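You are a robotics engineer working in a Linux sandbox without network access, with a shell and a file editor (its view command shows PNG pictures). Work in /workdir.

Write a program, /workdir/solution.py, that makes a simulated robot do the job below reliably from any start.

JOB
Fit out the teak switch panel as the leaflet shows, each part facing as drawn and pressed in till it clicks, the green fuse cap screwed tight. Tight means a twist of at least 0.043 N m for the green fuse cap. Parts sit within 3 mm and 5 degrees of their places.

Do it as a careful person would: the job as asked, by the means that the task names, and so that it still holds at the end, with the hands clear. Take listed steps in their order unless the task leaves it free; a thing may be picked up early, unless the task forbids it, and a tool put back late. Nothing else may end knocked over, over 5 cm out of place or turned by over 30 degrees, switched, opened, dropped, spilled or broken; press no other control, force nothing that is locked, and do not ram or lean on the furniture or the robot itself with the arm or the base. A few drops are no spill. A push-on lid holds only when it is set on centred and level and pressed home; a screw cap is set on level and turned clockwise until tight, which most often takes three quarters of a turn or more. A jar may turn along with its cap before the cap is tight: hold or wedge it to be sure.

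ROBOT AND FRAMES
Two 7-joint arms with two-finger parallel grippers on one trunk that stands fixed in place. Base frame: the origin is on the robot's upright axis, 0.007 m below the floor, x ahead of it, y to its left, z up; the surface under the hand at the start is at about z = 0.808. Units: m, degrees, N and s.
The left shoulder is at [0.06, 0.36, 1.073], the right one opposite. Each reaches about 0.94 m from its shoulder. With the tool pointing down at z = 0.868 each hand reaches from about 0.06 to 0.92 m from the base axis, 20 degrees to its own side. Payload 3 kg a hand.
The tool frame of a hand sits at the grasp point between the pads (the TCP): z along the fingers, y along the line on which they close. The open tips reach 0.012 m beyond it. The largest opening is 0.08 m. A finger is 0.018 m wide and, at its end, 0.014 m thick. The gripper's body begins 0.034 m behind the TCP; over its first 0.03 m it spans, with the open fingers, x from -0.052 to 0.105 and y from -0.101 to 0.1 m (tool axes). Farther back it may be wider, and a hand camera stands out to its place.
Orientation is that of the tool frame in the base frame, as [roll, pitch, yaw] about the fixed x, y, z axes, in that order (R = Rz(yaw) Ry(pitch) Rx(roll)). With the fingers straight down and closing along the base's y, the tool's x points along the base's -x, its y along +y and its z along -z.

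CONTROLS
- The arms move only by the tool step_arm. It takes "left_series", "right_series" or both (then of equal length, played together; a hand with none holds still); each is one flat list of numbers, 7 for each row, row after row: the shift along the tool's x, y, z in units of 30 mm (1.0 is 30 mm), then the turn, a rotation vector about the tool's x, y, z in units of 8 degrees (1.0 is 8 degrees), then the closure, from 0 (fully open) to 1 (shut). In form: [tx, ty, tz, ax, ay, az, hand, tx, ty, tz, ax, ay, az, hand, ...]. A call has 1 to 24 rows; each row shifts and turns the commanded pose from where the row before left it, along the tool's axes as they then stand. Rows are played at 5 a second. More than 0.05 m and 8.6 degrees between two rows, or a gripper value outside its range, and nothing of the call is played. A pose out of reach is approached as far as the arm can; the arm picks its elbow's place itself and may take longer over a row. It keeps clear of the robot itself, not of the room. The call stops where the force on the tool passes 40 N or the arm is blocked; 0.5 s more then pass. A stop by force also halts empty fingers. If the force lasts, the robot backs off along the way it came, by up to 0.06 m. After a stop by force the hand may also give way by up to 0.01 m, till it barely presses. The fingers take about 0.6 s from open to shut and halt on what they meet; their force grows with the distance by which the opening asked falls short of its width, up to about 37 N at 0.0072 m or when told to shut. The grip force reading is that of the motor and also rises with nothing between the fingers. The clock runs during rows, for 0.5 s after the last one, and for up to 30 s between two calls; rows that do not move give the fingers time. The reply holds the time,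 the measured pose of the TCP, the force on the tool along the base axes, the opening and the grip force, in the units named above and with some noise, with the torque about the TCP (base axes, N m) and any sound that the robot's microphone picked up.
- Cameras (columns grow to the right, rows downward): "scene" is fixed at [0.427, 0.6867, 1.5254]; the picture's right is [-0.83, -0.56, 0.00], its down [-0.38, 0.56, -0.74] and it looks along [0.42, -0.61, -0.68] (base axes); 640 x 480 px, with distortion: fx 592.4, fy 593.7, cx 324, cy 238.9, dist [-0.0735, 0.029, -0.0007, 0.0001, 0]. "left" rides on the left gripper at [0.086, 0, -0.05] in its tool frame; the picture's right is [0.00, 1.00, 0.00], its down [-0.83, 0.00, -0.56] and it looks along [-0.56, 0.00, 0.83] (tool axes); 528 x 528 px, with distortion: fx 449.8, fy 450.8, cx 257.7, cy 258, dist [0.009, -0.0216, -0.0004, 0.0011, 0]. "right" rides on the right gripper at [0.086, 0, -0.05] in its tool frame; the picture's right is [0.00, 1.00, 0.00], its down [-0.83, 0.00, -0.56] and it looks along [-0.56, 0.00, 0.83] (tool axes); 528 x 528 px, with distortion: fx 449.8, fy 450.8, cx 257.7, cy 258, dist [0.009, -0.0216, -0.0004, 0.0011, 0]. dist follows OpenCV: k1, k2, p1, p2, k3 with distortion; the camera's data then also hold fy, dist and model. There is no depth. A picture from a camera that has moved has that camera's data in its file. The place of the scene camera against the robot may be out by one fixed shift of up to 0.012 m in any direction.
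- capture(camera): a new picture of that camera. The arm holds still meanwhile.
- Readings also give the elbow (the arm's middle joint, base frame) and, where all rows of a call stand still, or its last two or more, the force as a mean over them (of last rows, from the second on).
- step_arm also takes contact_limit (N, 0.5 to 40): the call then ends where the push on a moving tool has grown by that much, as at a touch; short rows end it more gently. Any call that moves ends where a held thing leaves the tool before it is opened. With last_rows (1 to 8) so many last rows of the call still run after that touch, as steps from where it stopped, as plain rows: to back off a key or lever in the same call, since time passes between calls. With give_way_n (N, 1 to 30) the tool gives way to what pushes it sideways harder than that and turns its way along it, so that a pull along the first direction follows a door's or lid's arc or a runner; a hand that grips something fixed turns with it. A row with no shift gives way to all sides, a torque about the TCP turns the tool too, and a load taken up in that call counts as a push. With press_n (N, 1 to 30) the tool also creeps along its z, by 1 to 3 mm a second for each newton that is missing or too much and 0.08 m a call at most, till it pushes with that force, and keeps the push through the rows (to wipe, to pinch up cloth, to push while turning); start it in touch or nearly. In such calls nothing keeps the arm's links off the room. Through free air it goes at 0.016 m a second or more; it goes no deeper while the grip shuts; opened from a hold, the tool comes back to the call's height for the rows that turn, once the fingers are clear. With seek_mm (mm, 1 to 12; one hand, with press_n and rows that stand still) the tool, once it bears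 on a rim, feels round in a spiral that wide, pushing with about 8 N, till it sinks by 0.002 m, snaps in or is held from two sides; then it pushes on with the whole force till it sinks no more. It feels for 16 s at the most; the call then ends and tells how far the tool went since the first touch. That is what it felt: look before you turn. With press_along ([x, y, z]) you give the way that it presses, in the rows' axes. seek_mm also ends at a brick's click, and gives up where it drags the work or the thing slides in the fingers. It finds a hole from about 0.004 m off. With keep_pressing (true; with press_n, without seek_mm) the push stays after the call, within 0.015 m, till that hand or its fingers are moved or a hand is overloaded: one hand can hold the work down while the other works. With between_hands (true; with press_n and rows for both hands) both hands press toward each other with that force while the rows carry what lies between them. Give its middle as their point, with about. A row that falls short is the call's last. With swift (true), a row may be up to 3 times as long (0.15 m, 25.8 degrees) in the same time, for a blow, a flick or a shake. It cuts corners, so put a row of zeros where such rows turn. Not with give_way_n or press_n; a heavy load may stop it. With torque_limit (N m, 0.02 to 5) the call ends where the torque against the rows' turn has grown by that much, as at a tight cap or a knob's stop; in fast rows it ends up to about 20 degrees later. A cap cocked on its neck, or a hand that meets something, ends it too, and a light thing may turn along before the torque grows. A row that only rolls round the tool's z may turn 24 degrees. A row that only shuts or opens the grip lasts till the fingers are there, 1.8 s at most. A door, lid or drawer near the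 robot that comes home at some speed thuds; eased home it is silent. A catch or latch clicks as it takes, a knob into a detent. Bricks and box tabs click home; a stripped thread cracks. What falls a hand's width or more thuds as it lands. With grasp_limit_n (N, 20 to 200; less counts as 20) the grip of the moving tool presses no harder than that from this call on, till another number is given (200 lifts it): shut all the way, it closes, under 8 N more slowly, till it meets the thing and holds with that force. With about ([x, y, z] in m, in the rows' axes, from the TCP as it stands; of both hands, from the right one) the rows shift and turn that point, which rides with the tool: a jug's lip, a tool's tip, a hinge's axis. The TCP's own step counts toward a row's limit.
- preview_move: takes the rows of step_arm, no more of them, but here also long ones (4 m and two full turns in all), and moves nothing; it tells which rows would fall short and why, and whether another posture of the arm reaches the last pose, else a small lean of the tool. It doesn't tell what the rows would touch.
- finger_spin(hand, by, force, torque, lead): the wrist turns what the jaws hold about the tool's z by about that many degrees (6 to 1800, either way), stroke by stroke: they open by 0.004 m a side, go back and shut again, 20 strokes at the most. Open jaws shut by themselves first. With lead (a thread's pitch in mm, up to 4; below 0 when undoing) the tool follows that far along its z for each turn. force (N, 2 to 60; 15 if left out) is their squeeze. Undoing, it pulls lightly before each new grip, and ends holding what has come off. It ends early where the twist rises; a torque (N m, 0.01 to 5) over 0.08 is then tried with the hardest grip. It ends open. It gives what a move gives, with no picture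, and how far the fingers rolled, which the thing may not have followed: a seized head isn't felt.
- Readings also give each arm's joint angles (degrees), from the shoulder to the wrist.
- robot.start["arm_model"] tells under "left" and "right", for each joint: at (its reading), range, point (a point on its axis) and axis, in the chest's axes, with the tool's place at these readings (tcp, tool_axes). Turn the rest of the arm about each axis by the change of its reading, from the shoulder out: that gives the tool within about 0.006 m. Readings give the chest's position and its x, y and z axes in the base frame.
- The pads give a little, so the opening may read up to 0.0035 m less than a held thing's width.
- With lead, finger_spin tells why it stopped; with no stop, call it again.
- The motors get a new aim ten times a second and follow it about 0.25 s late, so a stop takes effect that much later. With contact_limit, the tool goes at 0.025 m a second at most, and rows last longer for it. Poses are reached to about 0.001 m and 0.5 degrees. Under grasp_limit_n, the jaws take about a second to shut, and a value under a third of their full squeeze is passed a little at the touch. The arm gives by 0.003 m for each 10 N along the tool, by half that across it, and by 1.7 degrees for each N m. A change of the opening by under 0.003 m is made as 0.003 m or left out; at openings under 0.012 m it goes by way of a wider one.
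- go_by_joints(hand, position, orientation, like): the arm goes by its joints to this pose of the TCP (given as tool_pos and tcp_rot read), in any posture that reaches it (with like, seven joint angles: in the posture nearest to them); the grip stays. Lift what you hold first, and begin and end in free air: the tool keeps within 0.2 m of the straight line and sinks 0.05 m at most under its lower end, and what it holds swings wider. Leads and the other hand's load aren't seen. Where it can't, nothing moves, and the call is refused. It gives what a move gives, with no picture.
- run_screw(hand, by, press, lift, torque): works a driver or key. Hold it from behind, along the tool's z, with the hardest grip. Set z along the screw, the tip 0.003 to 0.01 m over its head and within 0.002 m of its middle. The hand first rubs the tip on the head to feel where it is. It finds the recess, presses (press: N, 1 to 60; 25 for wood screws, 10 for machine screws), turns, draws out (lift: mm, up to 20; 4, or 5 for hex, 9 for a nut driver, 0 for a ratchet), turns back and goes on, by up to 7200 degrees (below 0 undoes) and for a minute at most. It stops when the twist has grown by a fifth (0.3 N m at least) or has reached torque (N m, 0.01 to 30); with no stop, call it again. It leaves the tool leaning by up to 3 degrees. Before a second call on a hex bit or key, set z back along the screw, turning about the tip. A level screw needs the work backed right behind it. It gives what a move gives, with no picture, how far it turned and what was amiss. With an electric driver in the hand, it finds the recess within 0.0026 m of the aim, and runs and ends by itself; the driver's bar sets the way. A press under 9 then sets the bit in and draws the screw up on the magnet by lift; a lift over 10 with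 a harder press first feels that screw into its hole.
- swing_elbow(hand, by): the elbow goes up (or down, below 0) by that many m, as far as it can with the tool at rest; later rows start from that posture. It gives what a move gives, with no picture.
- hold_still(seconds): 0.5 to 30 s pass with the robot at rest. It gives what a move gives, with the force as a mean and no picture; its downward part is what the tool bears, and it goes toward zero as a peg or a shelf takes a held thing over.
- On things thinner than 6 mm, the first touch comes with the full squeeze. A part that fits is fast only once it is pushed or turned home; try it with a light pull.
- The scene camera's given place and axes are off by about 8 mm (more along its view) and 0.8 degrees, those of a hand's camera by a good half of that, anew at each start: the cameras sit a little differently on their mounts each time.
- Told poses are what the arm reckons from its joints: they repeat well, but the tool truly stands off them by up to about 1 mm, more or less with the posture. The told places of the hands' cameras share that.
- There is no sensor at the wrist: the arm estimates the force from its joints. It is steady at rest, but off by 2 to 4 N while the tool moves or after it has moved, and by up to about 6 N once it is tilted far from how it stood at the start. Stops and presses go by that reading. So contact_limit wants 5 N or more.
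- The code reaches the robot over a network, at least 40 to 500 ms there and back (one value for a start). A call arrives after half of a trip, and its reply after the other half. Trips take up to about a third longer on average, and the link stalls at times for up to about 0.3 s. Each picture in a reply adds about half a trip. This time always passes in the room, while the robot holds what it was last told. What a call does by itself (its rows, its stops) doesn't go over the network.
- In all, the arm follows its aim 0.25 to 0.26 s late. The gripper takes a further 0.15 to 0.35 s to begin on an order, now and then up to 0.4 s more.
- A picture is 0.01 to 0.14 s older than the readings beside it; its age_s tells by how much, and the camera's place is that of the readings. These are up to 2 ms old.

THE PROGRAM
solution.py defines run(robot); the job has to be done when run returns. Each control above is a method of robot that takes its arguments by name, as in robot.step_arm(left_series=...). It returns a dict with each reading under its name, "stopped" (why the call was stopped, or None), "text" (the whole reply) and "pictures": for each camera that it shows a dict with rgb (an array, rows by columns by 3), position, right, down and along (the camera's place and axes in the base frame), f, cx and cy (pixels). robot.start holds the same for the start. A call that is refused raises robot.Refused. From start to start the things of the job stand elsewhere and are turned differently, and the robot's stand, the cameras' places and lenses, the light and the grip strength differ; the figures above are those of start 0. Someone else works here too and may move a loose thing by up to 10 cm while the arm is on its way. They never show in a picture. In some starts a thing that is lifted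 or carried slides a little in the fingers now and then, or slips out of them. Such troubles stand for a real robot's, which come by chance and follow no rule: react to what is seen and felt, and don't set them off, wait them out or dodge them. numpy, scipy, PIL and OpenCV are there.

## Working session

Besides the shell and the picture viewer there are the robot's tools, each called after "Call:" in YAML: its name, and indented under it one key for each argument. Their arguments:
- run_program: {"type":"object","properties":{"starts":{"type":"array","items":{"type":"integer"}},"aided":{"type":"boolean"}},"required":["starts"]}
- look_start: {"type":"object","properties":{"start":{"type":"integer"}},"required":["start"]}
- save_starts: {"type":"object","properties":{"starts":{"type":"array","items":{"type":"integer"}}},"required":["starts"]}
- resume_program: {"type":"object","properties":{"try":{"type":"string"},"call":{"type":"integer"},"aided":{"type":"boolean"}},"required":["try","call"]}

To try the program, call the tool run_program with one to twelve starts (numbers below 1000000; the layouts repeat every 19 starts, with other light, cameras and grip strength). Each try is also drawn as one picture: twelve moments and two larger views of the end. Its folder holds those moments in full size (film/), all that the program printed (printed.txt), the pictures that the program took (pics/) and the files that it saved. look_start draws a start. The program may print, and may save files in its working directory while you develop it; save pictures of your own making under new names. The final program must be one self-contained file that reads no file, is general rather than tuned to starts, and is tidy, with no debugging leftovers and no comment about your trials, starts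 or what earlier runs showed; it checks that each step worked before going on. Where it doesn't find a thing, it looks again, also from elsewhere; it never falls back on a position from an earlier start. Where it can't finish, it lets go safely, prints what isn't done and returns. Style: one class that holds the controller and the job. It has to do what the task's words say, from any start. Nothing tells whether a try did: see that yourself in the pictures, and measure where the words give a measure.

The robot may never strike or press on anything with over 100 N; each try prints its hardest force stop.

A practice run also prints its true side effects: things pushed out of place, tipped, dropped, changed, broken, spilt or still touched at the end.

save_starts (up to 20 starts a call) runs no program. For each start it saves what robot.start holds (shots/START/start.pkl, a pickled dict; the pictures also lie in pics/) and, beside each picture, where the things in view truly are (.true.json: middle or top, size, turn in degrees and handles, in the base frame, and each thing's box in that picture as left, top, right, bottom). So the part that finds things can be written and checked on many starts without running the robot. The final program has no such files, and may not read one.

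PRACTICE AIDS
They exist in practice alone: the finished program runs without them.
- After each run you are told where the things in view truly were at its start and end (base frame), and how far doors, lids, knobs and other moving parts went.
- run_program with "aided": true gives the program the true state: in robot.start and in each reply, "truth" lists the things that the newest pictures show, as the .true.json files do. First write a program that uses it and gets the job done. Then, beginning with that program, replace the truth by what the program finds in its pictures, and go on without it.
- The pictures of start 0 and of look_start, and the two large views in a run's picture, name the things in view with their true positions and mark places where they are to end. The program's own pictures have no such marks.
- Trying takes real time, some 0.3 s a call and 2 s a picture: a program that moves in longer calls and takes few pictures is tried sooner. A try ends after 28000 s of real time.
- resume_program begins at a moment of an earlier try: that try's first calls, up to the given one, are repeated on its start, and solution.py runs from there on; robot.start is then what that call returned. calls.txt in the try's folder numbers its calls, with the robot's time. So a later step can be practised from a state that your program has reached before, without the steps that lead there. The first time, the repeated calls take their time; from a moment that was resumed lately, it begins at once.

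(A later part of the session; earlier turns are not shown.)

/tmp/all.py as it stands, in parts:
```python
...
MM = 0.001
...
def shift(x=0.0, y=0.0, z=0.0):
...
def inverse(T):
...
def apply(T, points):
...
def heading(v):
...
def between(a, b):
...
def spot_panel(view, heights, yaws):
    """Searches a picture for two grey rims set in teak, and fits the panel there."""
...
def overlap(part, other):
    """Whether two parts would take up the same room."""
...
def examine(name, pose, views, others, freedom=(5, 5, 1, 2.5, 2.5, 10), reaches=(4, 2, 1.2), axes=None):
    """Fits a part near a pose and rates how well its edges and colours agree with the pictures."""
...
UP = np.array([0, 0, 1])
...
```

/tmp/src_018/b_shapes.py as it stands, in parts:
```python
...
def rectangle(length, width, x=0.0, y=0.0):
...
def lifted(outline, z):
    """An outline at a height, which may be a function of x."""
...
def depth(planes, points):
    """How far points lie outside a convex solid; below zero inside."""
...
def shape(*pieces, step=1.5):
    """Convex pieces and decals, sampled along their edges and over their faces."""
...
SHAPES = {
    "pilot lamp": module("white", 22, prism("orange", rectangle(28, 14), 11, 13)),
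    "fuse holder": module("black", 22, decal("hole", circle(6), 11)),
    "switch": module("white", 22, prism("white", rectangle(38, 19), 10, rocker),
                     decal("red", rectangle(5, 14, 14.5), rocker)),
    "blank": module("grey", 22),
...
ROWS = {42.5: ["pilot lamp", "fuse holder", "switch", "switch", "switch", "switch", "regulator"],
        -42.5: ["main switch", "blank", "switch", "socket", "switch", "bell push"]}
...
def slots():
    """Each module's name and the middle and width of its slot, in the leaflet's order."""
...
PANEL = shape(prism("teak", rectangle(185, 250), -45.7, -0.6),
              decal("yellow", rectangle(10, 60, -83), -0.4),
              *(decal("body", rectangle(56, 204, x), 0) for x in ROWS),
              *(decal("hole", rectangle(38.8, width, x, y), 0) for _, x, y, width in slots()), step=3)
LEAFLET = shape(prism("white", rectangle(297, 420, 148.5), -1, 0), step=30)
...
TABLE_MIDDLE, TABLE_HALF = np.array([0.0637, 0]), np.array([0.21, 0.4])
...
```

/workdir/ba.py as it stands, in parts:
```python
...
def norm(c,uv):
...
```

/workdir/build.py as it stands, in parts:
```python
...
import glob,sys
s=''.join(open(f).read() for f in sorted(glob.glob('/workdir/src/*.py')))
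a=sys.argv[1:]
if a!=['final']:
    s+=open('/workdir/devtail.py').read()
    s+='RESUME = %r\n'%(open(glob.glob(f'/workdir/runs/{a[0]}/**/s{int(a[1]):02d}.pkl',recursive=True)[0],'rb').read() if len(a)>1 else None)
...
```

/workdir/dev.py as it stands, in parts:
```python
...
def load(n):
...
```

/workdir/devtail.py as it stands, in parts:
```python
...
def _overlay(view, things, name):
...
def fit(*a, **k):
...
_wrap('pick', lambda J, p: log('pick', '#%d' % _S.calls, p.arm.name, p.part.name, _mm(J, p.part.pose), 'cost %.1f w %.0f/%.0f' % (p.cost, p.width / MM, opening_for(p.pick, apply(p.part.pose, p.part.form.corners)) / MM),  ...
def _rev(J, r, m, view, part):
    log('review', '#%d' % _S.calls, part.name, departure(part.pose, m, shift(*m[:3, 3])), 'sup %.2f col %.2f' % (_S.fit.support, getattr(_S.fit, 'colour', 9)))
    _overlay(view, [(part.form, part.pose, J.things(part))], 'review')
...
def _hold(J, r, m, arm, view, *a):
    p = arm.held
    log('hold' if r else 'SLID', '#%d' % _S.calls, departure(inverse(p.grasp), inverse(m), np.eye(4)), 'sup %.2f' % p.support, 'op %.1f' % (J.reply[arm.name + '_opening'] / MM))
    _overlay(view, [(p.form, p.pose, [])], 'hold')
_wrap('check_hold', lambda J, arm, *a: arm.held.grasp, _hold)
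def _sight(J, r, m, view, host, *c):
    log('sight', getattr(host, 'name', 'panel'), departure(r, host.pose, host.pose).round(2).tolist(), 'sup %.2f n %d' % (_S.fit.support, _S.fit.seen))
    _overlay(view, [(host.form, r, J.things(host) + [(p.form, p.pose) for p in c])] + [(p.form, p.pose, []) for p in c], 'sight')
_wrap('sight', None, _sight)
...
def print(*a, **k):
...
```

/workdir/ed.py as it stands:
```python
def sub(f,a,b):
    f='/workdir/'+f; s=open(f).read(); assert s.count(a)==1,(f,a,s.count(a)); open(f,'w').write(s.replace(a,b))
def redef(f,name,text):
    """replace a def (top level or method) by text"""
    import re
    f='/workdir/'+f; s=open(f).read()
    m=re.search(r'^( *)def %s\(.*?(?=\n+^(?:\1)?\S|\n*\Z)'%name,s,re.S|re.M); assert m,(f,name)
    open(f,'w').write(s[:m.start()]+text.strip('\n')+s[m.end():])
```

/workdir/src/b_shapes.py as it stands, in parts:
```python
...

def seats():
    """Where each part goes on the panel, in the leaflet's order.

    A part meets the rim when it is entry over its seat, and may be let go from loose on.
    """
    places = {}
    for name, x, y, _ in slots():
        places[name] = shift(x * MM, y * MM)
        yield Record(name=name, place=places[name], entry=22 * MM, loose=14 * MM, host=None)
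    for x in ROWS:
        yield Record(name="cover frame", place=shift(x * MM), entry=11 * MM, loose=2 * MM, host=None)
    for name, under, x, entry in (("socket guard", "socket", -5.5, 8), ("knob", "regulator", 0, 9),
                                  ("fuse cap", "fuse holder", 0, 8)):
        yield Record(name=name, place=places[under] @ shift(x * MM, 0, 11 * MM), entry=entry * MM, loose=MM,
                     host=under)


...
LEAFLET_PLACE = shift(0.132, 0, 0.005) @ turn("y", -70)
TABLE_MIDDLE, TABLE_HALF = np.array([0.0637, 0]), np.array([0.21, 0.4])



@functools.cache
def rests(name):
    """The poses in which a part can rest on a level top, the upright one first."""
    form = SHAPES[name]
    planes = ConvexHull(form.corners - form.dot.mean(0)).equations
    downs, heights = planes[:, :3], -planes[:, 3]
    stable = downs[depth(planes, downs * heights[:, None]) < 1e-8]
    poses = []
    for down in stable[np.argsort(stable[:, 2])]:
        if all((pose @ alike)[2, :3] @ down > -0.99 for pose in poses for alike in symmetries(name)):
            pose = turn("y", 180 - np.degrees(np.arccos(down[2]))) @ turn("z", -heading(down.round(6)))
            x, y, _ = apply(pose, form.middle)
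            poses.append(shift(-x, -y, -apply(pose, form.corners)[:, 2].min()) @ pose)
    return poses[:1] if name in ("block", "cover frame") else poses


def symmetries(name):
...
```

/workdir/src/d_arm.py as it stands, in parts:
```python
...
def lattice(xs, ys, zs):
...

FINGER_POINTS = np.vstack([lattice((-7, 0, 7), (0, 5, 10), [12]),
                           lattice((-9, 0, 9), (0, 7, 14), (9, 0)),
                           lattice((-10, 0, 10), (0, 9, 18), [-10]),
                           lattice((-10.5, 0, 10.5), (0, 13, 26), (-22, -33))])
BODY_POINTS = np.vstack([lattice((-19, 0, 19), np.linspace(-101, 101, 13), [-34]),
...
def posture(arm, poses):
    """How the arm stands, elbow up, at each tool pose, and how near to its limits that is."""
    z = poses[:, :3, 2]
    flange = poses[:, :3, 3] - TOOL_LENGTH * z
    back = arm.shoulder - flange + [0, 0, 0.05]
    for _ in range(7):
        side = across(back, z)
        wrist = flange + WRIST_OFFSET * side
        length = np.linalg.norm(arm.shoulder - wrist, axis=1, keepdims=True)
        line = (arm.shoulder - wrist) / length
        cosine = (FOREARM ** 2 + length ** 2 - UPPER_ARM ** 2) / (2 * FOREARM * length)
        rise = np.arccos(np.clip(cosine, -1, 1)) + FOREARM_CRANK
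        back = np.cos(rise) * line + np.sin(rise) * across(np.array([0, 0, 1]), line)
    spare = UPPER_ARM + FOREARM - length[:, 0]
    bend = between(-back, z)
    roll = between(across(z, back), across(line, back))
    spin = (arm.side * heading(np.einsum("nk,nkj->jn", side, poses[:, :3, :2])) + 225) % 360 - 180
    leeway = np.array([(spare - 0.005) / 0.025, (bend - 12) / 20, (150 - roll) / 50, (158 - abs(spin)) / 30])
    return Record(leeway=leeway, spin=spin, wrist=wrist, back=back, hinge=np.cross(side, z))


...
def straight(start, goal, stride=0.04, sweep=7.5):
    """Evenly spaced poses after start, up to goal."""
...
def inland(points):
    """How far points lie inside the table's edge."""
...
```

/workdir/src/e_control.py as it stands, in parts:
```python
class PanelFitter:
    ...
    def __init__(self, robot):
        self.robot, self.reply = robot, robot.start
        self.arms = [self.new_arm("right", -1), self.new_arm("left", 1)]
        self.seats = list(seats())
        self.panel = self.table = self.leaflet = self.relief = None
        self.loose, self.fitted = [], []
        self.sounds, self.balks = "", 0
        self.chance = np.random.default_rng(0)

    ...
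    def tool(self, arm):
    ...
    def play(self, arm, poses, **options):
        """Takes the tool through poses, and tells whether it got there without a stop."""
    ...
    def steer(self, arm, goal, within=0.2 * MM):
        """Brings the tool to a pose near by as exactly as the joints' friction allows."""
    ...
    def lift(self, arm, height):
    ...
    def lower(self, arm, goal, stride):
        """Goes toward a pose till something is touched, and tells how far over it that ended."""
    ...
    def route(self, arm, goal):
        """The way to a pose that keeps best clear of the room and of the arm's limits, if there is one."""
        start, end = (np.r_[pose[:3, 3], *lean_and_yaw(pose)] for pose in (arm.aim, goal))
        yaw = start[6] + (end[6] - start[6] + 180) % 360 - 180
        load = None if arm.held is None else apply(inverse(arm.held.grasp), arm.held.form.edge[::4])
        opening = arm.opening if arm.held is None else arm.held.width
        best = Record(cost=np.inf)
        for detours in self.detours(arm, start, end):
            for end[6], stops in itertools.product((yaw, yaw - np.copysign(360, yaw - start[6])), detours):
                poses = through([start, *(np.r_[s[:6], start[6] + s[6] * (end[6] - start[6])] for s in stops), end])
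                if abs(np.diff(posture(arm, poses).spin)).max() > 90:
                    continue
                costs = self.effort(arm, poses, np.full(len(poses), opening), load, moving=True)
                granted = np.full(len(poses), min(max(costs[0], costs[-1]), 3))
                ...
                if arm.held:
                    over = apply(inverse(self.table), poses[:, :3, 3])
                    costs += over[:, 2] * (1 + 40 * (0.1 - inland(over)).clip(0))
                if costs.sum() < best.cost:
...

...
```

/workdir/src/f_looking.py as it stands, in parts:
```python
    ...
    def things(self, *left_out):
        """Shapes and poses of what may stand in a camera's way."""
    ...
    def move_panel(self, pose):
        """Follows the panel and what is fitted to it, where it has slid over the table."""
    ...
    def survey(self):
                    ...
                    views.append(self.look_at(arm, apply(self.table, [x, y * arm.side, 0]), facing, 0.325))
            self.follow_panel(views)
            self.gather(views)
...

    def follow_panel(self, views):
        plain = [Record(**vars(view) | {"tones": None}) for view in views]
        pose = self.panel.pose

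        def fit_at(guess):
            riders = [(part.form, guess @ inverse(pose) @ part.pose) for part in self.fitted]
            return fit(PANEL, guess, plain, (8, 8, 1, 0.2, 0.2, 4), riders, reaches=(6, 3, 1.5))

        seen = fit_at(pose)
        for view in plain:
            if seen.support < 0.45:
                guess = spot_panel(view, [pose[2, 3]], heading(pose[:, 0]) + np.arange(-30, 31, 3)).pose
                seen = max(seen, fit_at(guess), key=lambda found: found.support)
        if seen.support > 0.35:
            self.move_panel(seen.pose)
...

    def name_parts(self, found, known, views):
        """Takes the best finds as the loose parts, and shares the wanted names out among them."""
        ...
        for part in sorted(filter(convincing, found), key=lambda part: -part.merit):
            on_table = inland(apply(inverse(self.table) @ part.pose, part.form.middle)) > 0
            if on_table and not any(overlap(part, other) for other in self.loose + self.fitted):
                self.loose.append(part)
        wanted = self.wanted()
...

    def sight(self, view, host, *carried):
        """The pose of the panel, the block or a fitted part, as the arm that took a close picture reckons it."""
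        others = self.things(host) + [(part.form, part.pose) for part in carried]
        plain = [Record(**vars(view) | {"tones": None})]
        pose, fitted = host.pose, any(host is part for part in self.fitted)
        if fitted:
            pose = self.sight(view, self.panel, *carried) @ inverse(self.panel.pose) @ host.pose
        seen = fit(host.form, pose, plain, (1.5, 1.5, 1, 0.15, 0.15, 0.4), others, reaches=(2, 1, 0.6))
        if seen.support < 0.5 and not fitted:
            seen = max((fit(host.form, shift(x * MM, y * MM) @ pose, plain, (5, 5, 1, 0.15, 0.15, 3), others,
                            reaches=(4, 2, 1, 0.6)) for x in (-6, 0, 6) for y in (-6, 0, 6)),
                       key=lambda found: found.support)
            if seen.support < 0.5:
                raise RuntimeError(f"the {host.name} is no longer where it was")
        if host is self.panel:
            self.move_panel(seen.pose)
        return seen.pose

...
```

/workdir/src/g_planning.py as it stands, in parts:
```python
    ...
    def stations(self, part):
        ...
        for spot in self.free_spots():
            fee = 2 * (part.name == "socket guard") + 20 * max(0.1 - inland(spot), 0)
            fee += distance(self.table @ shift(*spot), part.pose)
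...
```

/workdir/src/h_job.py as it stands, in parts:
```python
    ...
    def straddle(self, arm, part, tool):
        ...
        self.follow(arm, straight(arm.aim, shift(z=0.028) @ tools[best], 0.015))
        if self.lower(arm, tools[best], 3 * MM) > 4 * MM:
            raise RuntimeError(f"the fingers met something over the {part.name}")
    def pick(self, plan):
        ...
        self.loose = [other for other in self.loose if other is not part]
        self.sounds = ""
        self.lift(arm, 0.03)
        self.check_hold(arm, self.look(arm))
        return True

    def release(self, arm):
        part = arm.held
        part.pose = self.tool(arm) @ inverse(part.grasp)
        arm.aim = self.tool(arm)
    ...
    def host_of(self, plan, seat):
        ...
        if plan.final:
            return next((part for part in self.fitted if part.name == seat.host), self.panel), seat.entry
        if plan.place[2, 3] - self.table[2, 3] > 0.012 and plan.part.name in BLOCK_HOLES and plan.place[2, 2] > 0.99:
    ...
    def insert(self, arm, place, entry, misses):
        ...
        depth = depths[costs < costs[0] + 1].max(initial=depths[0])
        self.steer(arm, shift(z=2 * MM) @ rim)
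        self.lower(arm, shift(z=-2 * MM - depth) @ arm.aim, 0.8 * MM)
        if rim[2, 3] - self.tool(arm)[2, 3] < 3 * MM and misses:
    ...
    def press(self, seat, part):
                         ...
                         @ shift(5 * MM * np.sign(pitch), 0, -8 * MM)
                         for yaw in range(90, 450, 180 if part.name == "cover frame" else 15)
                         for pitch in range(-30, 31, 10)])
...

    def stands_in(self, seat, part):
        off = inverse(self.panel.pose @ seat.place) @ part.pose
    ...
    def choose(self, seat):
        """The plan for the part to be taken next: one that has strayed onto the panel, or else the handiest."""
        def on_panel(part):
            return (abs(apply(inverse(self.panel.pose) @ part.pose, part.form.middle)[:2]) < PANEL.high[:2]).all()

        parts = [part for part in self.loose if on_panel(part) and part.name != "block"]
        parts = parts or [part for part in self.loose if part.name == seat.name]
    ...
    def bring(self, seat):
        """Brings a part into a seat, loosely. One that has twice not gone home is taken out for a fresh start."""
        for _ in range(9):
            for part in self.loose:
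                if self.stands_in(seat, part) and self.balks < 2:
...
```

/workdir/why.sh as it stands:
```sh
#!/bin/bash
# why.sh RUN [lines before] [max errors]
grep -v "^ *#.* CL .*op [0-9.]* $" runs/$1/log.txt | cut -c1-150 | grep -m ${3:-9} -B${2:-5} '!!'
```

```bash
cd /workdir && grep -h -B1 "sight \(socket\|regul\|fuse\)" runs/018_start7/log.txt runs/021_start1/log.txt | cut -c1-100; python - <<'E'
from ed import *
# A press yaw
sub('src/h_job.py','180 if part.name == "cover frame" else 15','180 if part.name in ("cover frame", "bell push") else 15')
# B assembled panel
sub('src/b_shapes.py','''TABLE_MIDDLE, TABLE_HALF = np.array([0.0637, 0]), np.array([0.21, 0.4])


''','''TABLE_MIDDLE, TABLE_HALF = np.array([0.0637, 0]), np.array([0.21, 0.4])
SEATS = list(seats())


@functools.cache
def assembly(count):
    """The panel with its first so many parts, as one shape."""
    if count == 0:
        return PANEL
    whole, seat = Record(**vars(assembly(count - 1))), SEATS[count - 1]
    whole.hulls = whole.hulls + [hull @ inverse(seat.place) for hull in SHAPES[seat.name].hulls]
    part, R = SHAPES[seat.name], seat.place[:3, :3]
    outside = part.edge[:, 2] >= 0
    added = {"edge": apply(seat.place, part.edge), "edge_way": part.edge_way @ R.T,
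             "edge_faces": part.edge_faces @ R.T, "edge_paint": part.edge_paint}
    for key, values in added.items():
        setattr(whole, key, np.concatenate([getattr(whole, key), values[outside]]))
    return whole

''')
redef('src/b_shapes.py','seats','''
def seats():
    """Where each part goes on the panel, in the leaflet's order.

    A part meets the rim when it is entry over its seat, and may be let go from loose on.
    """
    places = {}
    for name, x, y, _ in slots():
        places[name] = shift(x * MM, y * MM)
        yield Record(name=name, place=places[name], entry=22 * MM, loose=14 * MM)
    for x in ROWS:
        yield Record(name="cover frame", place=shift(x * MM), entry=11 * MM, loose=2 * MM)
    for name, under, x, entry in (("socket guard", "socket", -5.5, 8), ("knob", "regulator", 0, 9),
                                  ("fuse cap", "fuse holder", 0, 8)):
        yield Record(name=name, place=places[under] @ shift(x * MM, 0, 11 * MM), entry=entry * MM, loose=MM)
''')
redef('src/f_looking.py','sight','''
    def sight(self, view, host, *carried):
        """The pose of the panel or the block, as the arm that took a close picture reckons it."""
        form = assembly(len(self.fitted)) if host is self.panel else host.form
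        others = self.things(host, *self.fitted) + [(part.form, part.pose) for part in carried]
        plain = [Record(**vars(view) | {"tones": None})]
        seen = fit(form, host.pose, plain, (1.5, 1.5, 1, 0.15, 0.15, 0.4), others, reaches=(2, 1, 0.6))
        if seen.support < 0.5:
            seen = max((fit(form, shift(x * MM, y * MM) @ host.pose, plain, (5, 5, 1, 0.15, 0.15, 3), others,
                            reaches=(4, 2, 1, 0.6)) for x in (-6, 0, 6) for y in (-6, 0, 6)),
                       key=lambda found: found.support)
        if seen.support < 0.4:
            raise RuntimeError(f"the {host.name} is no longer where it was")
        if host is self.panel:
            self.move_panel(seen.pose)
        return seen.pose
''')
redef('src/f_looking.py','follow_panel','''
    def follow_panel(self, views):
        def fit_at(guess):
            return fit(assembly(len(self.fitted)), guess, plain, (8, 8, 1, 0.2, 0.2, 4), reaches=(6, 3, 1.5))

        plain, pose = [Record(**vars(view) | {"tones": None}) for view in views], self.panel.pose
        seen = fit_at(pose)
        for view in plain:
            if seen.support < 0.45:
                guess = spot_panel(view, [pose[2, 3]], heading(pose[:, 0]) + np.arange(-30, 31, 3)).pose
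                seen = max(seen, fit_at(guess), key=lambda found: found.support)
        if seen.support > 0.35:
            self.move_panel(seen.pose)
''')
sub('src/h_job.py','return next((part for part in self.fitted if part.name == seat.host), self.panel), seat.entry','return self.panel, seat.entry')
sub('src/e_control.py','        self.seats = list(seats())\n','')
import glob
for f in glob.glob('src/*.py'):
    s=open(f).read(); open(f,'w').write(s.replace('self.seats','SEATS'))
for f in glob.glob('t_*.py')+glob.glob('x_*.py'):
    s=open(f).read(); open(f,'w').write(s.replace('J.seats','SEATS'))
# C plausibility
sub('src/f_looking.py','''            on_table = inland(apply(inverse(self.table) @ part.pose, part.form.middle)) > 0
            if on_table and not any(overlap(part, other) for other in self.loose + self.fitted):
''','''            if self.can_lie(part) and not any(overlap(part, other) for other in self.loose + self.fitted):
''')
sub('src/f_looking.py','''    def name_parts(self''','''    def can_lie(self, part):
        """Whether a find is clear of the panel's wood, the table top and the leaflet, and does not float."""
        points = apply(part.pose, part.form.edge)
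        sunk = apply(inverse(self.panel.pose), points)
        outside = depth(PANEL.hulls[0], sunk)
        sunk = sunk[outside < -2.5 * MM, :2] / MM
        for _, x, y, width in slots():
            sunk = sunk[(abs(sunk - [x, y]) > [22, width / 2 + 2.5]).any(1)]
        over = apply(inverse(self.table), points)
        return (len(sunk) == 0 and inland(over.mean(0)) > 0
                and -5 * MM < over[:, 2].min() < (0.07 if outside.min() < 0.02 else 0.036)
                and depth(LEAFLET.hulls[0], apply(inverse(self.leaflet.pose), points.mean(0))) > 5 * MM)

    def name_parts(self''')
# F stuck
sub('src/h_job.py','''        self.sounds = ""
        self.lift(arm, 0.03)
''','''        self.sounds = ""
        if self.on_panel(part) and self.ease(arm, shift(z=0.02) @ tool, 2 * MM) > 3 * MM:
            self.ease(arm, tool, 2 * MM)
            self.release(arm)
            self.balks = 0
            raise RuntimeError(f"the {name} does not come out of the panel")
        self.lift(arm, tool[2, 3] + 0.03 - arm.aim[2, 3])
''')
sub('src/h_job.py','''        def on_panel(part):
            return (abs(apply(inverse(self.panel.pose) @ part.pose, part.form.middle)[:2]) < PANEL.high[:2]).all()

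        parts = [part for part in self.loose if on_panel(part)''','''        parts = [part for part in self.loose if self.on_panel(part)''')
sub('src/h_job.py','''    def stands_in(self''','''    def on_panel(self, part):
        return (abs(apply(inverse(self.panel.pose) @ part.pose, part.form.middle)[:2]) < PANEL.high[:2]).all()

    def stands_in(self''')
redef('src/e_control.py','lower','''
    def ease(self, arm, goal, stride):
        """Goes toward a pose till something is touched, and tells how far from it that ended."""
        if not self.play(arm, straight(arm.aim, goal, stride) + [goal], contact_limit=8):
            self.play(arm, [arm.aim])
        return abs(self.tool(arm)[2, 3] - goal[2, 3])
''')
for f in glob.glob('src/*.py'):
    s=open(f).read(); open(f,'w').write(s.replace('self.lower(','self.ease('))
# H
sub('src/h_job.py','''        self.steer(arm, shift(z=2 * MM) @ rim)
''','''        if self.ease(arm, shift(z=2 * MM) @ rim, 3 * MM) > 1.5 * MM and self.reply["stopped"]:
            self.lift(arm, 0.012)
            return False
        self.steer(arm, shift(z=2 * MM) @ rim)
''')
# D
sub('src/g_planning.py','20 * max(0.1 - inland(spot), 0)','45 * max(0.12 - inland(spot), 0)')
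sub('src/g_planning.py','for _ in range(7):\n            spot','for _ in range(9):\n            spot')
sub('src/e_control.py','(1 + 40 * (0.1 - inland(over)).clip(0))','(1 + 60 * (0.12 - inland(over)).clip(0))')
# denser finger
sub('src/d_arm.py','''lattice((-9, 0, 9), (0, 7, 14), (9, 0)),
                           lattice((-10, 0, 10), (0, 9, 18), [-10]),
                           lattice((-10.5, 0, 10.5), (0, 13, 26), (-22, -33))])''','''*(girdle(18, 14, z, 4) for z in (9, 4, -1)),
                           girdle(19, 16, -6, 4), girdle(20, 19, -11, 4), girdle(21, 23, -17, 3),
                           girdle(21, 26, -24, 2), girdle(21, 26, -33, 2)])''')
sub('src/d_arm.py','''FINGER_POINTS =''','''def girdle(width, thickness, z, count):
    """Points round a finger, so many to a side."""
    corners = lifted(rectangle(width, thickness, 0, thickness / 2), z)
    return np.linspace(corners, np.roll(corners, 1, 0), count, endpoint=False).reshape(-1, 3)


FINGER_POINTS =''')
sub('devtail.py',"_overlay(view, [(host.form, r, J.things(host) +","_overlay(view, [(assembly(len(J.fitted)) if host is J.panel else host.form, r, J.things(host, *J.fitted) +")
E
python build.py; python - <<'E'
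import pickle,glob
d=pickle.load(open('/workdir/sur/3.pkl','rb')); print(d[0]['truth'][:2])
E
```

```text
  sight panel [-0.13, 0.1, 0.07, -0.0, 0.0, -0.07] sup 0.87 n 98
 sight socket [-0.3, 0.2, 0.09, -0.02, 0.0, -0.06] sup 0.95 n 96
--
  sight panel [-0.35, -0.11, -0.23, 0.02, 0.01, -0.05] sup 0.78 n 139
 sight regulator [-0.22, 0.0, -0.66, 0.07, -0.03, -0.0] sup 0.65 n 175
--
  sight panel [-0.11, -0.0, -0.02, 0.0, 0.0, -0.05] sup 0.85 n 63
 sight fuse holder [0.51, 0.04, 0.04, 0.0, 0.0, -0.03] sup 0.95 n 39
--
    sight panel [0.24, -0.36, 0.12, 0.0, -0.04, 0.03] sup 0.70 n 158
   sight socket [0.16, -0.36, 0.17, 0.0, -0.04, 0.04] sup 0.79 n 100
--
    sight panel [0.0, 0.0, 0.43, -0.02, -0.04, -0.0] sup 0.65 n 128
   sight regulator [-0.12, -0.2, 0.45, -0.01, -0.03, -0.01] sup 0.79 n 142
--
    sight panel [-0.17, -0.37, 0.16, -0.0, -0.03, -0.0] sup 0.67 n 129
   sight regulator [-0.36, -0.24, 0.51, -0.0, -0.01, 0.01] sup 0.75 n 151
--
    sight panel [0.0, -0.0, 1.35, -0.21, -0.03, -0.0] sup 0.31 n 187
   sight regulator [1.15, -1.38, 2.25, -0.21, -0.04, -0.01] sup 0.53 n 195
--
    sight panel [-0.0, -0.0, -0.13, 0.07, 0.01, -0.0] sup 0.63 n 129
   sight regulator [0.18, 0.07, -0.58, 0.11, -0.02, 0.08] sup 0.61 n 182
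--
    sight panel [-0.61, -0.0, -0.09, 0.0, 0.0, -0.06] sup 0.85 n 59
   sight fuse holder [0.05, -2.3, -0.01, 0.01, 0.0, -0.06] sup 0.70 n 30
--
    sight panel [-0.25, 0.0, -0.03, -0.0, 0.0, 0.06] sup 0.79 n 48
   sight fuse holder [0.33, -0.78, 0.54, -0.0, 0.0, 0.08] sup 0.80 n 71
--
    sight panel [-0.07, 0.0, -0.01, -0.0, 0.0, 0.07] sup 0.79 n 48
   sight fuse holder [0.53, -0.6, 0.44, -0.0, 0.0, 0.11] sup 0.79 n 69
[{'name': 'pilot lamp module', 'centre': [0.653, -0.226, 0.817], 'size': [0.022, 0.045, 0.035], 'yaw': 150.0, 'tilt': 85, 'foot_top_z': [0.804, 0.83]}, {'name': 'fuse holder module', 'centre': [0.826, -0.233, 0.817], 'size': [0.022, 0.045, 0.033], 'yaw': 116.0, 'tilt': 85, 'foot_top_z': [0.804, 0.83]}]
```

```bash
cd /workdir && python - <<'E'
from ed import *
sub('devtail.py','def _rev(J','''def _err(p):
    T = [t for t in getattr(_S, 'truth', []) if p.name.split()[-1] in t['name']]
    if not T: return ''
    c = apply(p.pose, p.form.middle); t = min(T, key=lambda t: np.linalg.norm(c - t['centre']))
    e = (c - t['centre']) / MM; d = between(p.pose[:3, 2], UP) - t.get('tilt', 0)
    return 'ERR %s tilt %.0f' % (e, d) if np.linalg.norm(e) > 2.3 or abs(d) > 2.5 else ''
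def _rev(J''')
sub('devtail.py',"'sup %.2f col %.2f' % (_S.fit.support, getattr(_S.fit, 'colour', 9)))","'sup %.2f col %.2f' % ((s := examine(part.name, part.pose, [view], J.things(part), [.3] * 6, [1])).support, s.colour), _err(part))")
sub('devtail.py',"'op %.1f' % (J.reply[arm.name + '_opening'] / MM))\n    _overlay","'op %.1f' % (J.reply[arm.name + '_opening'] / MM), _err(p))\n    _overlay")
E
python build.py
```

```text
(no output)
```

Call:
run_program:
  starts: [2,4,5,6,9,10]
  aided: true

```text
start 2: the program ran to its end; ended at 3142 s after 1763 calls; force stops 0; side effects: none; picture: runs/022_start2/film.png
truly, at the start (base frame, m): pilot lamp module middle [0.803, -0.385, 0.815], turned -47.0 degrees; fuse holder module middle [0.609, -0.35, 0.815], turned 18.0 degrees; white switch module middle [0.598, 0.146, 0.815], turned 64.0 degrees; white switch module middle [0.8, 0.139, 0.815], turned 20.0 degrees; white switch module middle [0.595, 0.206, 0.815], turned -109.0 degrees; white switch module middle [0.735, 0.16, 0.815], turned -176.0 degrees; fan regulator module middle [0.729, 0.227, 0.826], turned -9.0 degrees; red main switch module middle [0.876, -0.389, 0.823], turned -153.0 degrees; grey blank module middle [0.83, 0.32, 0.815], turned -52.0 degrees; white switch module middle [0.677, -0.191, 0.823], turned -121.0 degrees; socket module middle [0.704, -0.266, 0.821], turned -110.0 degrees; white switch module middle [0.564, -0.205, 0.815], turned -178.0 degrees; blue bell push module middle [0.661, 0.165, 0.815], turned 80.0 degrees; blue cover frame middle [0.877, 0.238, 0.809], turned -6.0 degrees; blue cover frame middle [0.85, -0.298, 0.809], turned -3.0 degrees; green fuse cap middle [0.857, -0.286, 0.813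], turned -172.0 degrees
truly, at the end (base frame, m): pilot lamp module middle [0.754, 0.048, 0.846], turned -94.0 degrees; fuse holder module middle [0.753, 0.025, 0.845], turned -94.0 degrees; white switch module middle [0.747, -0.067, 0.847], turned -94.0 degrees; white switch module middle [0.661, -0.084, 0.848], turned -94.0 degrees; white switch module middle [0.749, -0.044, 0.847], turned -94.0 degrees; white switch module middle [0.665, -0.015, 0.847], turned -94.0 degrees; fan regulator module middle [0.745, -0.101, 0.85], turned -94.0 degrees; red main switch module middle [0.669, 0.042, 0.847], turned -94.0 degrees; grey blank module middle [0.667, 0.008, 0.845], turned -94.0 degrees; white switch module middle [0.751, 0.002, 0.848], turned -94.0 degrees; socket module middle [0.663, -0.05, 0.845], turned -94.0 degrees; white switch module middle [0.75, -0.021, 0.847], turned -94.0 degrees; blue bell push module middle [0.659, -0.107, 0.847], turned -94.0 degrees; blue cover frame middle [0.664, -0.027, 0.856], turned -94.0 degrees; blue cover frame middle [0.749, -0.032, 0.856], turned 86.0 degrees; green fuse cap middle [0.806, -0.078, 0.813], turned -32.0 degrees
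!! carry #162 the fuse holder has left the fingers
!! carry #214 the fuse holder does not go to its place in this grip
!! review #536 the main switch is no longer where it was
!! check_hold #721 the switch has left the fingers
!! check_seated #1140 the fuse cap does not stand in its seat
!! bring #1225 no fuse cap is in sight
!! bring #1312 no fuse cap is in sight
!! bring #1402 no fuse cap is in sight
!! bring #1488 no fuse cap is in sight
!! bring #1576 no fuse cap is in sight
!! bring #1669 no fuse cap is in sight
!! bring #1757 no fuse cap is in sight
!! fill #1757 the fuse cap could not be fitted
Stopping: the fuse cap could not be fitted.
Not fitted: fuse cap.
fitted 17 calls 1763 cpu 663

start 4: the program ran to its end; ended at 2029 s after 1032 calls; force stops 0; side effects: none; picture: runs/022_start4/film.png
truly, at the start (base frame, m): pilot lamp module middle [0.761, -0.244, 0.803], turned -56.0 degrees; fuse holder module middle [0.801, -0.401, 0.803], turned 0.0 degrees; white switch module middle [0.638, 0.115, 0.803], turned 152.0 degrees; white switch module middle [0.747, 0.203, 0.803], turned -99.0 degrees; white switch module middle [0.688, 0.266, 0.803], turned -176.0 degrees; white switch module middle [0.961, 0.292, 0.803], turned 70.0 degrees; fan regulator module middle [0.737, 0.134, 0.814], turned -169.0 degrees; red main switch module middle [0.682, -0.238, 0.811], turned 171.0 degrees; grey blank module middle [0.616, 0.23, 0.803], turned -112.0 degrees; white switch module middle [0.612, -0.392, 0.803], turned -121.0 degrees; socket module middle [0.697, -0.319, 0.809], turned 150.0 degrees; white switch module middle [0.605, -0.311, 0.803], turned 23.0 degrees; blue bell push module middle [0.652, 0.173, 0.81], turned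 -96.0 degrees; blue cover frame middle [0.91, 0.186, 0.797], turned -8.0 degrees; blue cover frame middle [0.851, -0.331, 0.797], turned -6.0 degrees; green fuse cap middle [0.815, -0.339, 0.801], turned 178.0 degrees
truly, at the end (base frame, m): pilot lamp module middle [0.77, 0.022, 0.834], turned 84.0 degrees; fuse holder module middle [0.767, -0.001, 0.833], turned -96.0 degrees; white switch module middle [0.678, -0.038, 0.835], turned -96.0 degrees; white switch module middle [0.76, -0.069, 0.835], turned -95.0 degrees; white switch module middle [0.763, -0.047, 0.835], turned -96.0 degrees; white switch module middle [0.671, -0.107, 0.835], turned -96.0 degrees; fan regulator module middle [0.755, -0.127, 0.838], turned -96.0 degrees; red main switch module middle [0.684, 0.019, 0.835], turned -96.0 degrees; grey blank module middle [0.681, -0.015, 0.833], turned -96.0 degrees; white switch module middle [0.758, -0.092, 0.835], turned -96.0 degrees; socket module middle [0.675, -0.072, 0.833], turned -96.0 degrees; white switch module middle [0.765, -0.024, 0.835], turned -96.0 degrees; blue bell push module middle [0.669, -0.13, 0.834], turned -96.0 degrees; blue cover frame middle [0.677, -0.05, 0.843], turned 84.0 degrees; blue cover frame middle [0.762, -0.058, 0.843], turned 84.0 degrees; green fuse cap middle [0.767, -0.001, 0.854], turned -58.0 degrees
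!! check_hold #159 the fuse holder is not made out in the fingers
All parts have clicked home and the fuse cap is tight.
fitted 18 calls 1032 cpu 320

start 5: the program ran to its end; ended at 1549 s after 696 calls; force stops 0; side effects: sb pilot on the floor; picture: runs/022_start5/film.png
truly, at the start (base frame, m): pilot lamp module middle [0.65, -0.172, 0.813], turned 101.0 degrees; fuse holder module middle [0.678, -0.27, 0.819], turned -88.0 degrees; white switch module middle [0.64, 0.288, 0.813], turned 5.0 degrees; white switch module middle [0.712, 0.174, 0.813], turned 80.0 degrees; white switch module middle [0.705, 0.351, 0.813], turned 147.0 degrees; white switch module middle [0.798, 0.182, 0.813], turned -85.0 degrees; fan regulator module middle [0.871, 0.356, 0.824], turned -32.0 degrees; red main switch module middle [0.739, -0.175, 0.821], turned -87.0 degrees; grey blank module middle [0.765, 0.262, 0.813], turned 78.0 degrees; white switch module middle [0.633, -0.22, 0.813], turned 69.0 degrees; socket module middle [0.749, -0.257, 0.819], turned -92.0 degrees; white switch module middle [0.662, -0.333, 0.813], turned 148.0 degrees; blue bell push module middle [0.699, 0.262, 0.821], turned -76.0 degrees; blue cover frame middle [0.915, 0.269, 0.808], turned -1.0 degrees; blue cover frame middle [0.909, -0.251, 0.808], turned -1.0 degrees; green fuse cap middle [0.818, -0.176, 0.812], turned 113.0 degrees
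truly, at the end (base frame, m): fuse holder module middle [0.678, -0.27, 0.819], turned -88.0 degrees; white switch module middle [0.712, 0.174, 0.813], turned 80.0 degrees; white switch module middle [0.798, 0.182, 0.813], turned -85.0 degrees; fan regulator module middle [0.871, 0.356, 0.824], turned -32.0 degrees; red main switch module middle [0.739, -0.175, 0.821], turned -87.0 degrees; grey blank module middle [0.765, 0.262, 0.813], turned 78.0 degrees; white switch module middle [0.632, -0.221, 0.813], turned 74.0 degrees; white switch module middle [0.662, -0.333, 0.813], turned 148.0 degrees; blue cover frame middle [0.915, 0.269, 0.808], turned -1.0 degrees; black regulator knob middle [0.782, 0.318, 0.811], turned -96.0 degrees; scorched batten holder middle [0.556, -0.579, 0.919], turned -1.0 degrees; parts jar middle [0.613, -0.879, 0.948], turned -1.0 degrees; insulating tape middle [0.856, -0.572, 0.925], turned -1.0 degrees; insulating tape middle [0.856, -0.572, 0.907], turned -1.0 degrees; insulating tape middle [0.855, -0.652, 0.907], turned -1.0 degrees; drilled pine block middle [0.774, -0.326, 0.81], turned -1.0 degrees
!! carry #91 the pilot lamp has left the fingers
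!! bring #173 no pilot lamp is in sight
!! bring #258 no pilot lamp is in sight
!! bring #343 no pilot lamp is in sight
!! bring #431 no pilot lamp is in sight
!! bring #517 no pilot lamp is in sight
!! bring #604 no pilot lamp is in sight
!! bring #690 no pilot lamp is in sight
!! fill #690 the pilot lamp could not be fitted
Stopping: the pilot lamp could not be fitted.
Not fitted: pilot lamp, fuse holder, switch, switch, switch, switch, regulator, main switch, blank, switch, socket, switch, bell push, cover frame, cover frame, socket guard, knob, fuse cap.
fitted 0 calls 696 cpu 970

start 6: the program ran to its end; ended at 2342 s after 1186 calls; force stops 1, the hardest at 41 N; side effects: none; picture: runs/022_start6/film.png
truly, at the start (base frame, m): pilot lamp module middle [0.653, -0.411, 0.811], turned 46.0 degrees; fuse holder module middle [0.952, -0.412, 0.811], turned -101.0 degrees; white switch module middle [0.617, 0.039, 0.811], turned 102.0 degrees; white switch module middle [0.655, 0.145, 0.811], turned -48.0 degrees; white switch module middle [0.865, 0.303, 0.811], turned 101.0 degrees; white switch module middle [0.715, 0.313, 0.811], turned 5.0 degrees; fan regulator module middle [0.729, 0.145, 0.821], turned -86.0 degrees; red main switch module middle [0.712, -0.228, 0.818], turned -84.0 degrees; grey blank module middle [0.718, 0.219, 0.811], turned -10.0 degrees; white switch module middle [0.618, -0.191, 0.811], turned -163.0 degrees; socket module middle [0.711, -0.321, 0.817], turned -91.0 degrees; white switch module middle [0.818, -0.245, 0.811], turned 98.0 degrees; blue bell push module middle [0.641, 0.274, 0.811], turned -116.0 degrees; blue cover frame middle [0.907, 0.215, 0.805], turned 10.0 degrees; blue cover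 frame middle [0.905, -0.317, 0.805], turned 0.0 degrees; green fuse cap middle [0.88, -0.405, 0.809], turned -77.0 degrees
truly, at the end (base frame, m): pilot lamp module middle [0.79, 0.023, 0.842], turned -90.0 degrees; fuse holder module middle [0.789, 0.0, 0.842], turned 90.0 degrees; white switch module middle [0.79, -0.046, 0.843], turned -90.0 degrees; white switch module middle [0.789, -0.023, 0.843], turned -91.0 degrees; white switch module middle [0.704, -0.114, 0.843], turned -90.0 degrees; white switch module middle [0.789, -0.069, 0.843], turned -90.0 degrees; fan regulator module middle [0.789, -0.126, 0.846], turned -90.0 degrees; red main switch module middle [0.704, 0.012, 0.843], turned -90.0 degrees; grey blank module middle [0.705, -0.022, 0.841], turned 90.0 degrees; white switch module middle [0.789, -0.092, 0.843], turned -90.0 degrees; socket module middle [0.704, -0.08, 0.841], turned -90.0 degrees; white switch module middle [0.704, -0.045, 0.843], turned -90.0 degrees; blue bell push module middle [0.704, -0.137, 0.842], turned 90.0 degrees; blue cover frame middle [0.704, -0.057, 0.851], turned -90.0 degrees; blue cover frame middle [0.789, -0.057, 0.851], turned 90.0 degrees; green fuse cap middle [0.788, 0.001, 0.862], turned 90.0 degrees
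!! review #83 the pilot lamp is no longer where it was
!! press #328 the switch did not click
!! check_hold #651 the switch is not made out in the fingers
!! check_seated #1079 the fuse cap does not stand in its seat
All parts have clicked home and the fuse cap is tight.
fitted 18 calls 1186 cpu 377

start 9: the program ran to its end; ended at 2459 s after 1308 calls; force stops 0; side effects: none; picture: runs/022_start9/film.png
truly, at the start (base frame, m): pilot lamp module middle [0.666, -0.129, 0.817], turned 138.0 degrees; fuse holder module middle [0.646, -0.28, 0.817], turned 83.0 degrees; white switch module middle [0.634, 0.213, 0.817], turned 93.0 degrees; white switch module middle [0.648, 0.35, 0.817], turned -137.0 degrees; white switch module middle [0.662, 0.429, 0.817], turned 90.0 degrees; white switch module middle [0.886, 0.416, 0.817], turned -52.0 degrees; fan regulator module middle [0.743, 0.228, 0.827], turned -126.0 degrees; red main switch module middle [0.741, -0.114, 0.824], turned -105.0 degrees; grey blank module middle [0.739, 0.407, 0.817], turned 120.0 degrees; white switch module middle [0.658, -0.201, 0.824], turned -65.0 degrees; socket module middle [0.745, -0.199, 0.822], turned -169.0 degrees; white switch module middle [0.816, -0.108, 0.817], turned -161.0 degrees; blue bell push module middle [0.642, 0.276, 0.817], turned -83.0 degrees; blue cover frame middle [0.878, 0.327, 0.811], turned 3.0 degrees; blue cover frame middle [0.908, -0.192, 0.811], turned 3.0 degrees; green fuse cap middle [0.68, -0.331, 0.815], turned -162.0 degrees
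truly, at the end (base frame, m): pilot lamp module middle [0.772, 0.145, 0.848], turned 93.0 degrees; fuse holder module middle [0.773, 0.122, 0.847], turned 93.0 degrees; white switch module middle [0.691, 0.072, 0.849], turned -87.0 degrees; white switch module middle [0.777, 0.053, 0.849], turned -87.0 degrees; white switch module middle [0.776, 0.076, 0.849], turned -87.0 degrees; white switch module middle [0.778, 0.03, 0.849], turned -87.0 degrees; fan regulator module middle [0.779, -0.004, 0.851], turned -87.0 degrees; red main switch module middle [0.688, 0.13, 0.848], turned -87.0 degrees; grey blank module middle [0.69, 0.095, 0.846], turned 92.0 degrees; white switch module middle [0.774, 0.099, 0.849], turned -87.0 degrees; socket module middle [0.692, 0.038, 0.846], turned -87.0 degrees; white switch module middle [0.694, -0.005, 0.861], turned -87.0 degrees; blue bell push module middle [0.642, 0.276, 0.817], turned -83.0 degrees; blue cover frame middle [0.881, 0.327, 0.811], turned 3.0 degrees; blue cover frame middle [0.905, -0.194, 0.811], turned 3.0 degrees; green fuse cap middle [0.68, -0.331, 0.815], turned -162.0 degrees
!! check_seated #705 the switch does not stand in its seat
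!! bring #787 no switch is in sight
!! bring #871 no switch is in sight
!! bring #959 no switch is in sight
!! bring #1048 no switch is in sight
!! bring #1131 no switch is in sight
!! bring #1216 no switch is in sight
!! bring #1302 no switch is in sight
!! fill #1302 the switch could not be fitted
Stopping: the switch could not be fitted.
Not fitted: switch, bell push, cover frame, cover frame, socket guard, knob, fuse cap.
fitted 11 calls 1308 cpu 714

start 10: the program did not end by itself; ended at 1696 s after 909 calls; force stops 0; side effects: none; picture: runs/022_start10/film.png
truly, at the start (base frame, m): pilot lamp module middle [0.723, -0.15, 0.818], turned -126.0 degrees; fuse holder module middle [0.674, -0.279, 0.818], turned -31.0 degrees; white switch module middle [0.735, 0.197, 0.818], turned -88.0 degrees; white switch module middle [0.896, 0.366, 0.818], turned -39.0 degrees; white switch module middle [0.652, 0.368, 0.818], turned -135.0 degrees; white switch module middle [0.8, 0.365, 0.818], turned 5.0 degrees; fan regulator module middle [0.684, 0.276, 0.828], turned -175.0 degrees; red main switch module middle [0.799, -0.172, 0.825], turned -126.0 degrees; grey blank module middle [0.787, 0.287, 0.818], turned -172.0 degrees; white switch module middle [0.657, -0.204, 0.825], turned -100.0 degrees; socket module middle [0.748, -0.24, 0.823], turned -95.0 degrees; white switch module middle [0.842, -0.345, 0.818], turned -3.0 degrees; blue bell push module middle [0.834, 0.185, 0.818], turned -79.0 degrees; blue cover frame middle [0.928, 0.278, 0.812], turned -1.0 degrees; blue cover frame middle [0.899, -0.255, 0.812], turned -3.0 degrees; green fuse cap middle [0.649, -0.347, 0.816], turned 162.0 degrees
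truly, at the end (base frame, m): pilot lamp module middle [0.799, 0.089, 0.849], turned -93.0 degrees; fuse holder module middle [0.798, 0.066, 0.847], turned 87.0 degrees; white switch module middle [0.794, -0.003, 0.849], turned -93.0 degrees; white switch module middle [0.793, -0.026, 0.849], turned -93.0 degrees; white switch module middle [0.795, 0.02, 0.849], turned -93.0 degrees; white switch module middle [0.71, 0.024, 0.85], turned -93.0 degrees; fan regulator module middle [0.791, -0.061, 0.852], turned -93.0 degrees; red main switch module middle [0.713, 0.081, 0.849], turned -93.0 degrees; grey blank module middle [0.712, 0.047, 0.849], turned 87.0 degrees; white switch module middle [0.796, 0.043, 0.85], turned -93.0 degrees; socket module middle [0.708, -0.011, 0.848], turned -93.0 degrees; white switch module middle [0.707, -0.045, 0.849], turned -93.0 degrees; blue bell push module middle [0.705, -0.068, 0.85], turned 87.0 degrees; blue cover frame middle [0.709, 0.012, 0.858], turned 87.0 degrees; blue cover frame middle [0.794, 0.008, 0.858], turned 87.0 degrees; green fuse cap middle [0.649, -0.347, 0.816], turned 162.0 degrees
!! pick #592 the fingers missed the switch
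```

```bash
cd /workdir; tail -4 runs/022_start10/log.txt | cut -c1-200; tail -3 runs/022_start10/printed.txt; ls runs/022_start10 | grep -v "^[vos][0-9]"; ./why.sh 022_start5 7 1; grep -A3 "^  !! carry #91" runs/022_start5/log.txt | cut -c1-150; ./why.sh 022_start2 6 5
```

```text
  #906  l  [793.1 -61.7 895.8] F [ 0.4  0.6 11.5] op 0.0 
  #907  l  [793.3 -61.8 895.7] F [-1.5  1.9 16.7] op 0.0 
  #908  l  [793.1 -62.  894.6] F [-2.6  2.8 18.3] op 0.0 heard: snap
== seat 17 fuse cap #909 cpu 206
!! pick #592 the fingers missed the switch
calls.txt
film
film.png
log.txt
pics
printed.txt
solution.py
#37 swing_elbow l [  -6.   27.   33.  106.  -30.   22. -132.] [   4.   25.   22.  107.  -19.   21. -139.] moved 0.4 
== seat 0 pilot lamp #38 cpu 5
 survey: missing {}  #81 cpu 42
  pick #81 right pilot lamp [ -97.3 -186.8   11. ] cost 8.9 w 45/66 29v > 55 final tcp [ 0.  13.8 10.9]
   review #84 pilot lamp [ 0.2  1.4 -0.6  0.6 -0.1  0.4] sup 0.70 col 0.83 
   hold #89 [-0.2 -0.1 -0.3 -0.   0.   0. ] sup 0.67 op 44.1 
   #91  r  [ 653.5 -172.9  928.2] F [-2.3 -1.2  2.1] op 34.3 stopped in row 6 (right hand): the held thing left the tool; the commanded pose is now th
  !! carry #91 the pilot lamp has left the fingers
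  !! carry #91 the pilot lamp has left the fingers
  #92  r  [ 653.6 -172.9  928.2] F [-2.1 -1.7  2.1] op 0.0 heard: thud
  #130 swing_elbow l [ 35.  23. -31. 102.  14.  52.  57.] [ 18.  21. -11. 102.   4.  51.  64.] moved 0.4 
 survey: missing {'pilot lamp': 1}  #173 cpu 185
   hold #149 [ 0.  -0.  -0.1 -0.1  0.   0.1] sup 0.47 op 44.3 
   put #149 [   3.7 -291.2   11. ] up 0.1 5
  pick #152 right fuse holder [   3.9 -290.5   11.3] cost 3.0 w 45/54 35v > 50 final tcp [ 0.  9. 13.]
   review #155 fuse holder [-0.5  0.1 -0.6 -0.6  0.3 -0.1] sup 0.73 col 0.77 
   hold #160 [ 1.5 -0.  -0.6 -0.  -2.6  0.1] sup 0.88 op 44.0 
   #162  r  [ 694.3 -302.3  905.4] F [-0.8  0.1 -0.5] op 0.0 stopped in row 6 (right hand): the held thing left the tool; the commanded pose is now th
  !! carry #162 the fuse holder has left the fingers
 survey: missing {} fuse hol 28,-346,24 up-1.0 r1.82 #204 cpu 109
  pick #204 right fuse holder [  28.4 -346.5   23.5] cost 18.4 w 38/58 61 > 35v [-59. 320.  11.] tcp [ -0.   -6.1 -14.5]
   review #209 fuse holder [ 0.1 -0.1  0.1 -0.1  0.4  0. ] sup 0.78 col 0.80 
   hold #214 [ 0.   0.4  0.   0.  -0.  -0. ] sup 0.15 op 40.5 
  !! carry #214 the fuse holder does not go to its place in this grip
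--
  #525  l  [ 745.4 -102.1  877.8] F [ 0.3  1.9 10.9] op 13.8 
  #526  l  [ 745.5 -102.2  877.8] F [-1.1  3.2 15.1] op 13.8 
  #527  l  [ 745.5 -102.2  877.7] F [-2.8  4.6 19.4] op 13.8 
  #528  l  [ 745.  -102.   876.9] F [-5.6  7.3 22.6] op 13.8 heard: snap
== seat 7 main switch #529 cpu 219
  pick #529 right main switch [ 193.4 -348.2   21.5] cost 3.3 w 45/54 31 > 30 final tcp [-10.8  -0.   10.3]
   !! review #536 the main switch is no longer where it was
--
  #709  l  [666.9   7.2 880. ] F [-1.9  1.8 11.8] op 0.0 
  #710  l  [667.1   7.2 878.1] F [-2.9  2.3 12.9] op 0.0 
  #711  l  [667.    7.1 874.3] F [-2.7  3.4 14.6] op 0.0 heard: snap
== seat 9 switch #712 cpu 323
  pick #712 left switch [ 24.9 193.   11. ] cost 9.1 w 45/54 4 > 5 [-42.8 300.1  11. ] tcp [ -0.  -15.8   8.3]
   review #716 switch [-0.8  0.4 -0.3 -0.3  0.1 -0.1] sup 0.64 col 0.83 
   !! check_hold #721 the switch has left the fingers
--
   #1123 swing_elbow r [ 4. 48. 35. 90. 67.  5. 77.] [22. 43. 10. 88. 87. 17. 70.] moved 0.4 
   hold #1124 [ 0.   0.1  0.  -0.  -0.  -0. ] sup 0.72 op 16.5 ERR [ 1.6  2.6 -7.6] tilt -24
   sight panel [0.09, -0.1, -0.25, 0.01, 0.08, -0.08] sup 0.64 n 436
   insert #1124 53
    steer #1131 [751.3  22.1 900.6] [-0.2, -0.4, 0.51, -0.07, -0.03, 0.02]
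  sight panel [0.09, -0.04, -0.06, -0.12, -0.18, -0.09] sup 0.53 n 1880
  !! check_seated #1140 the fuse cap does not stand in its seat
```

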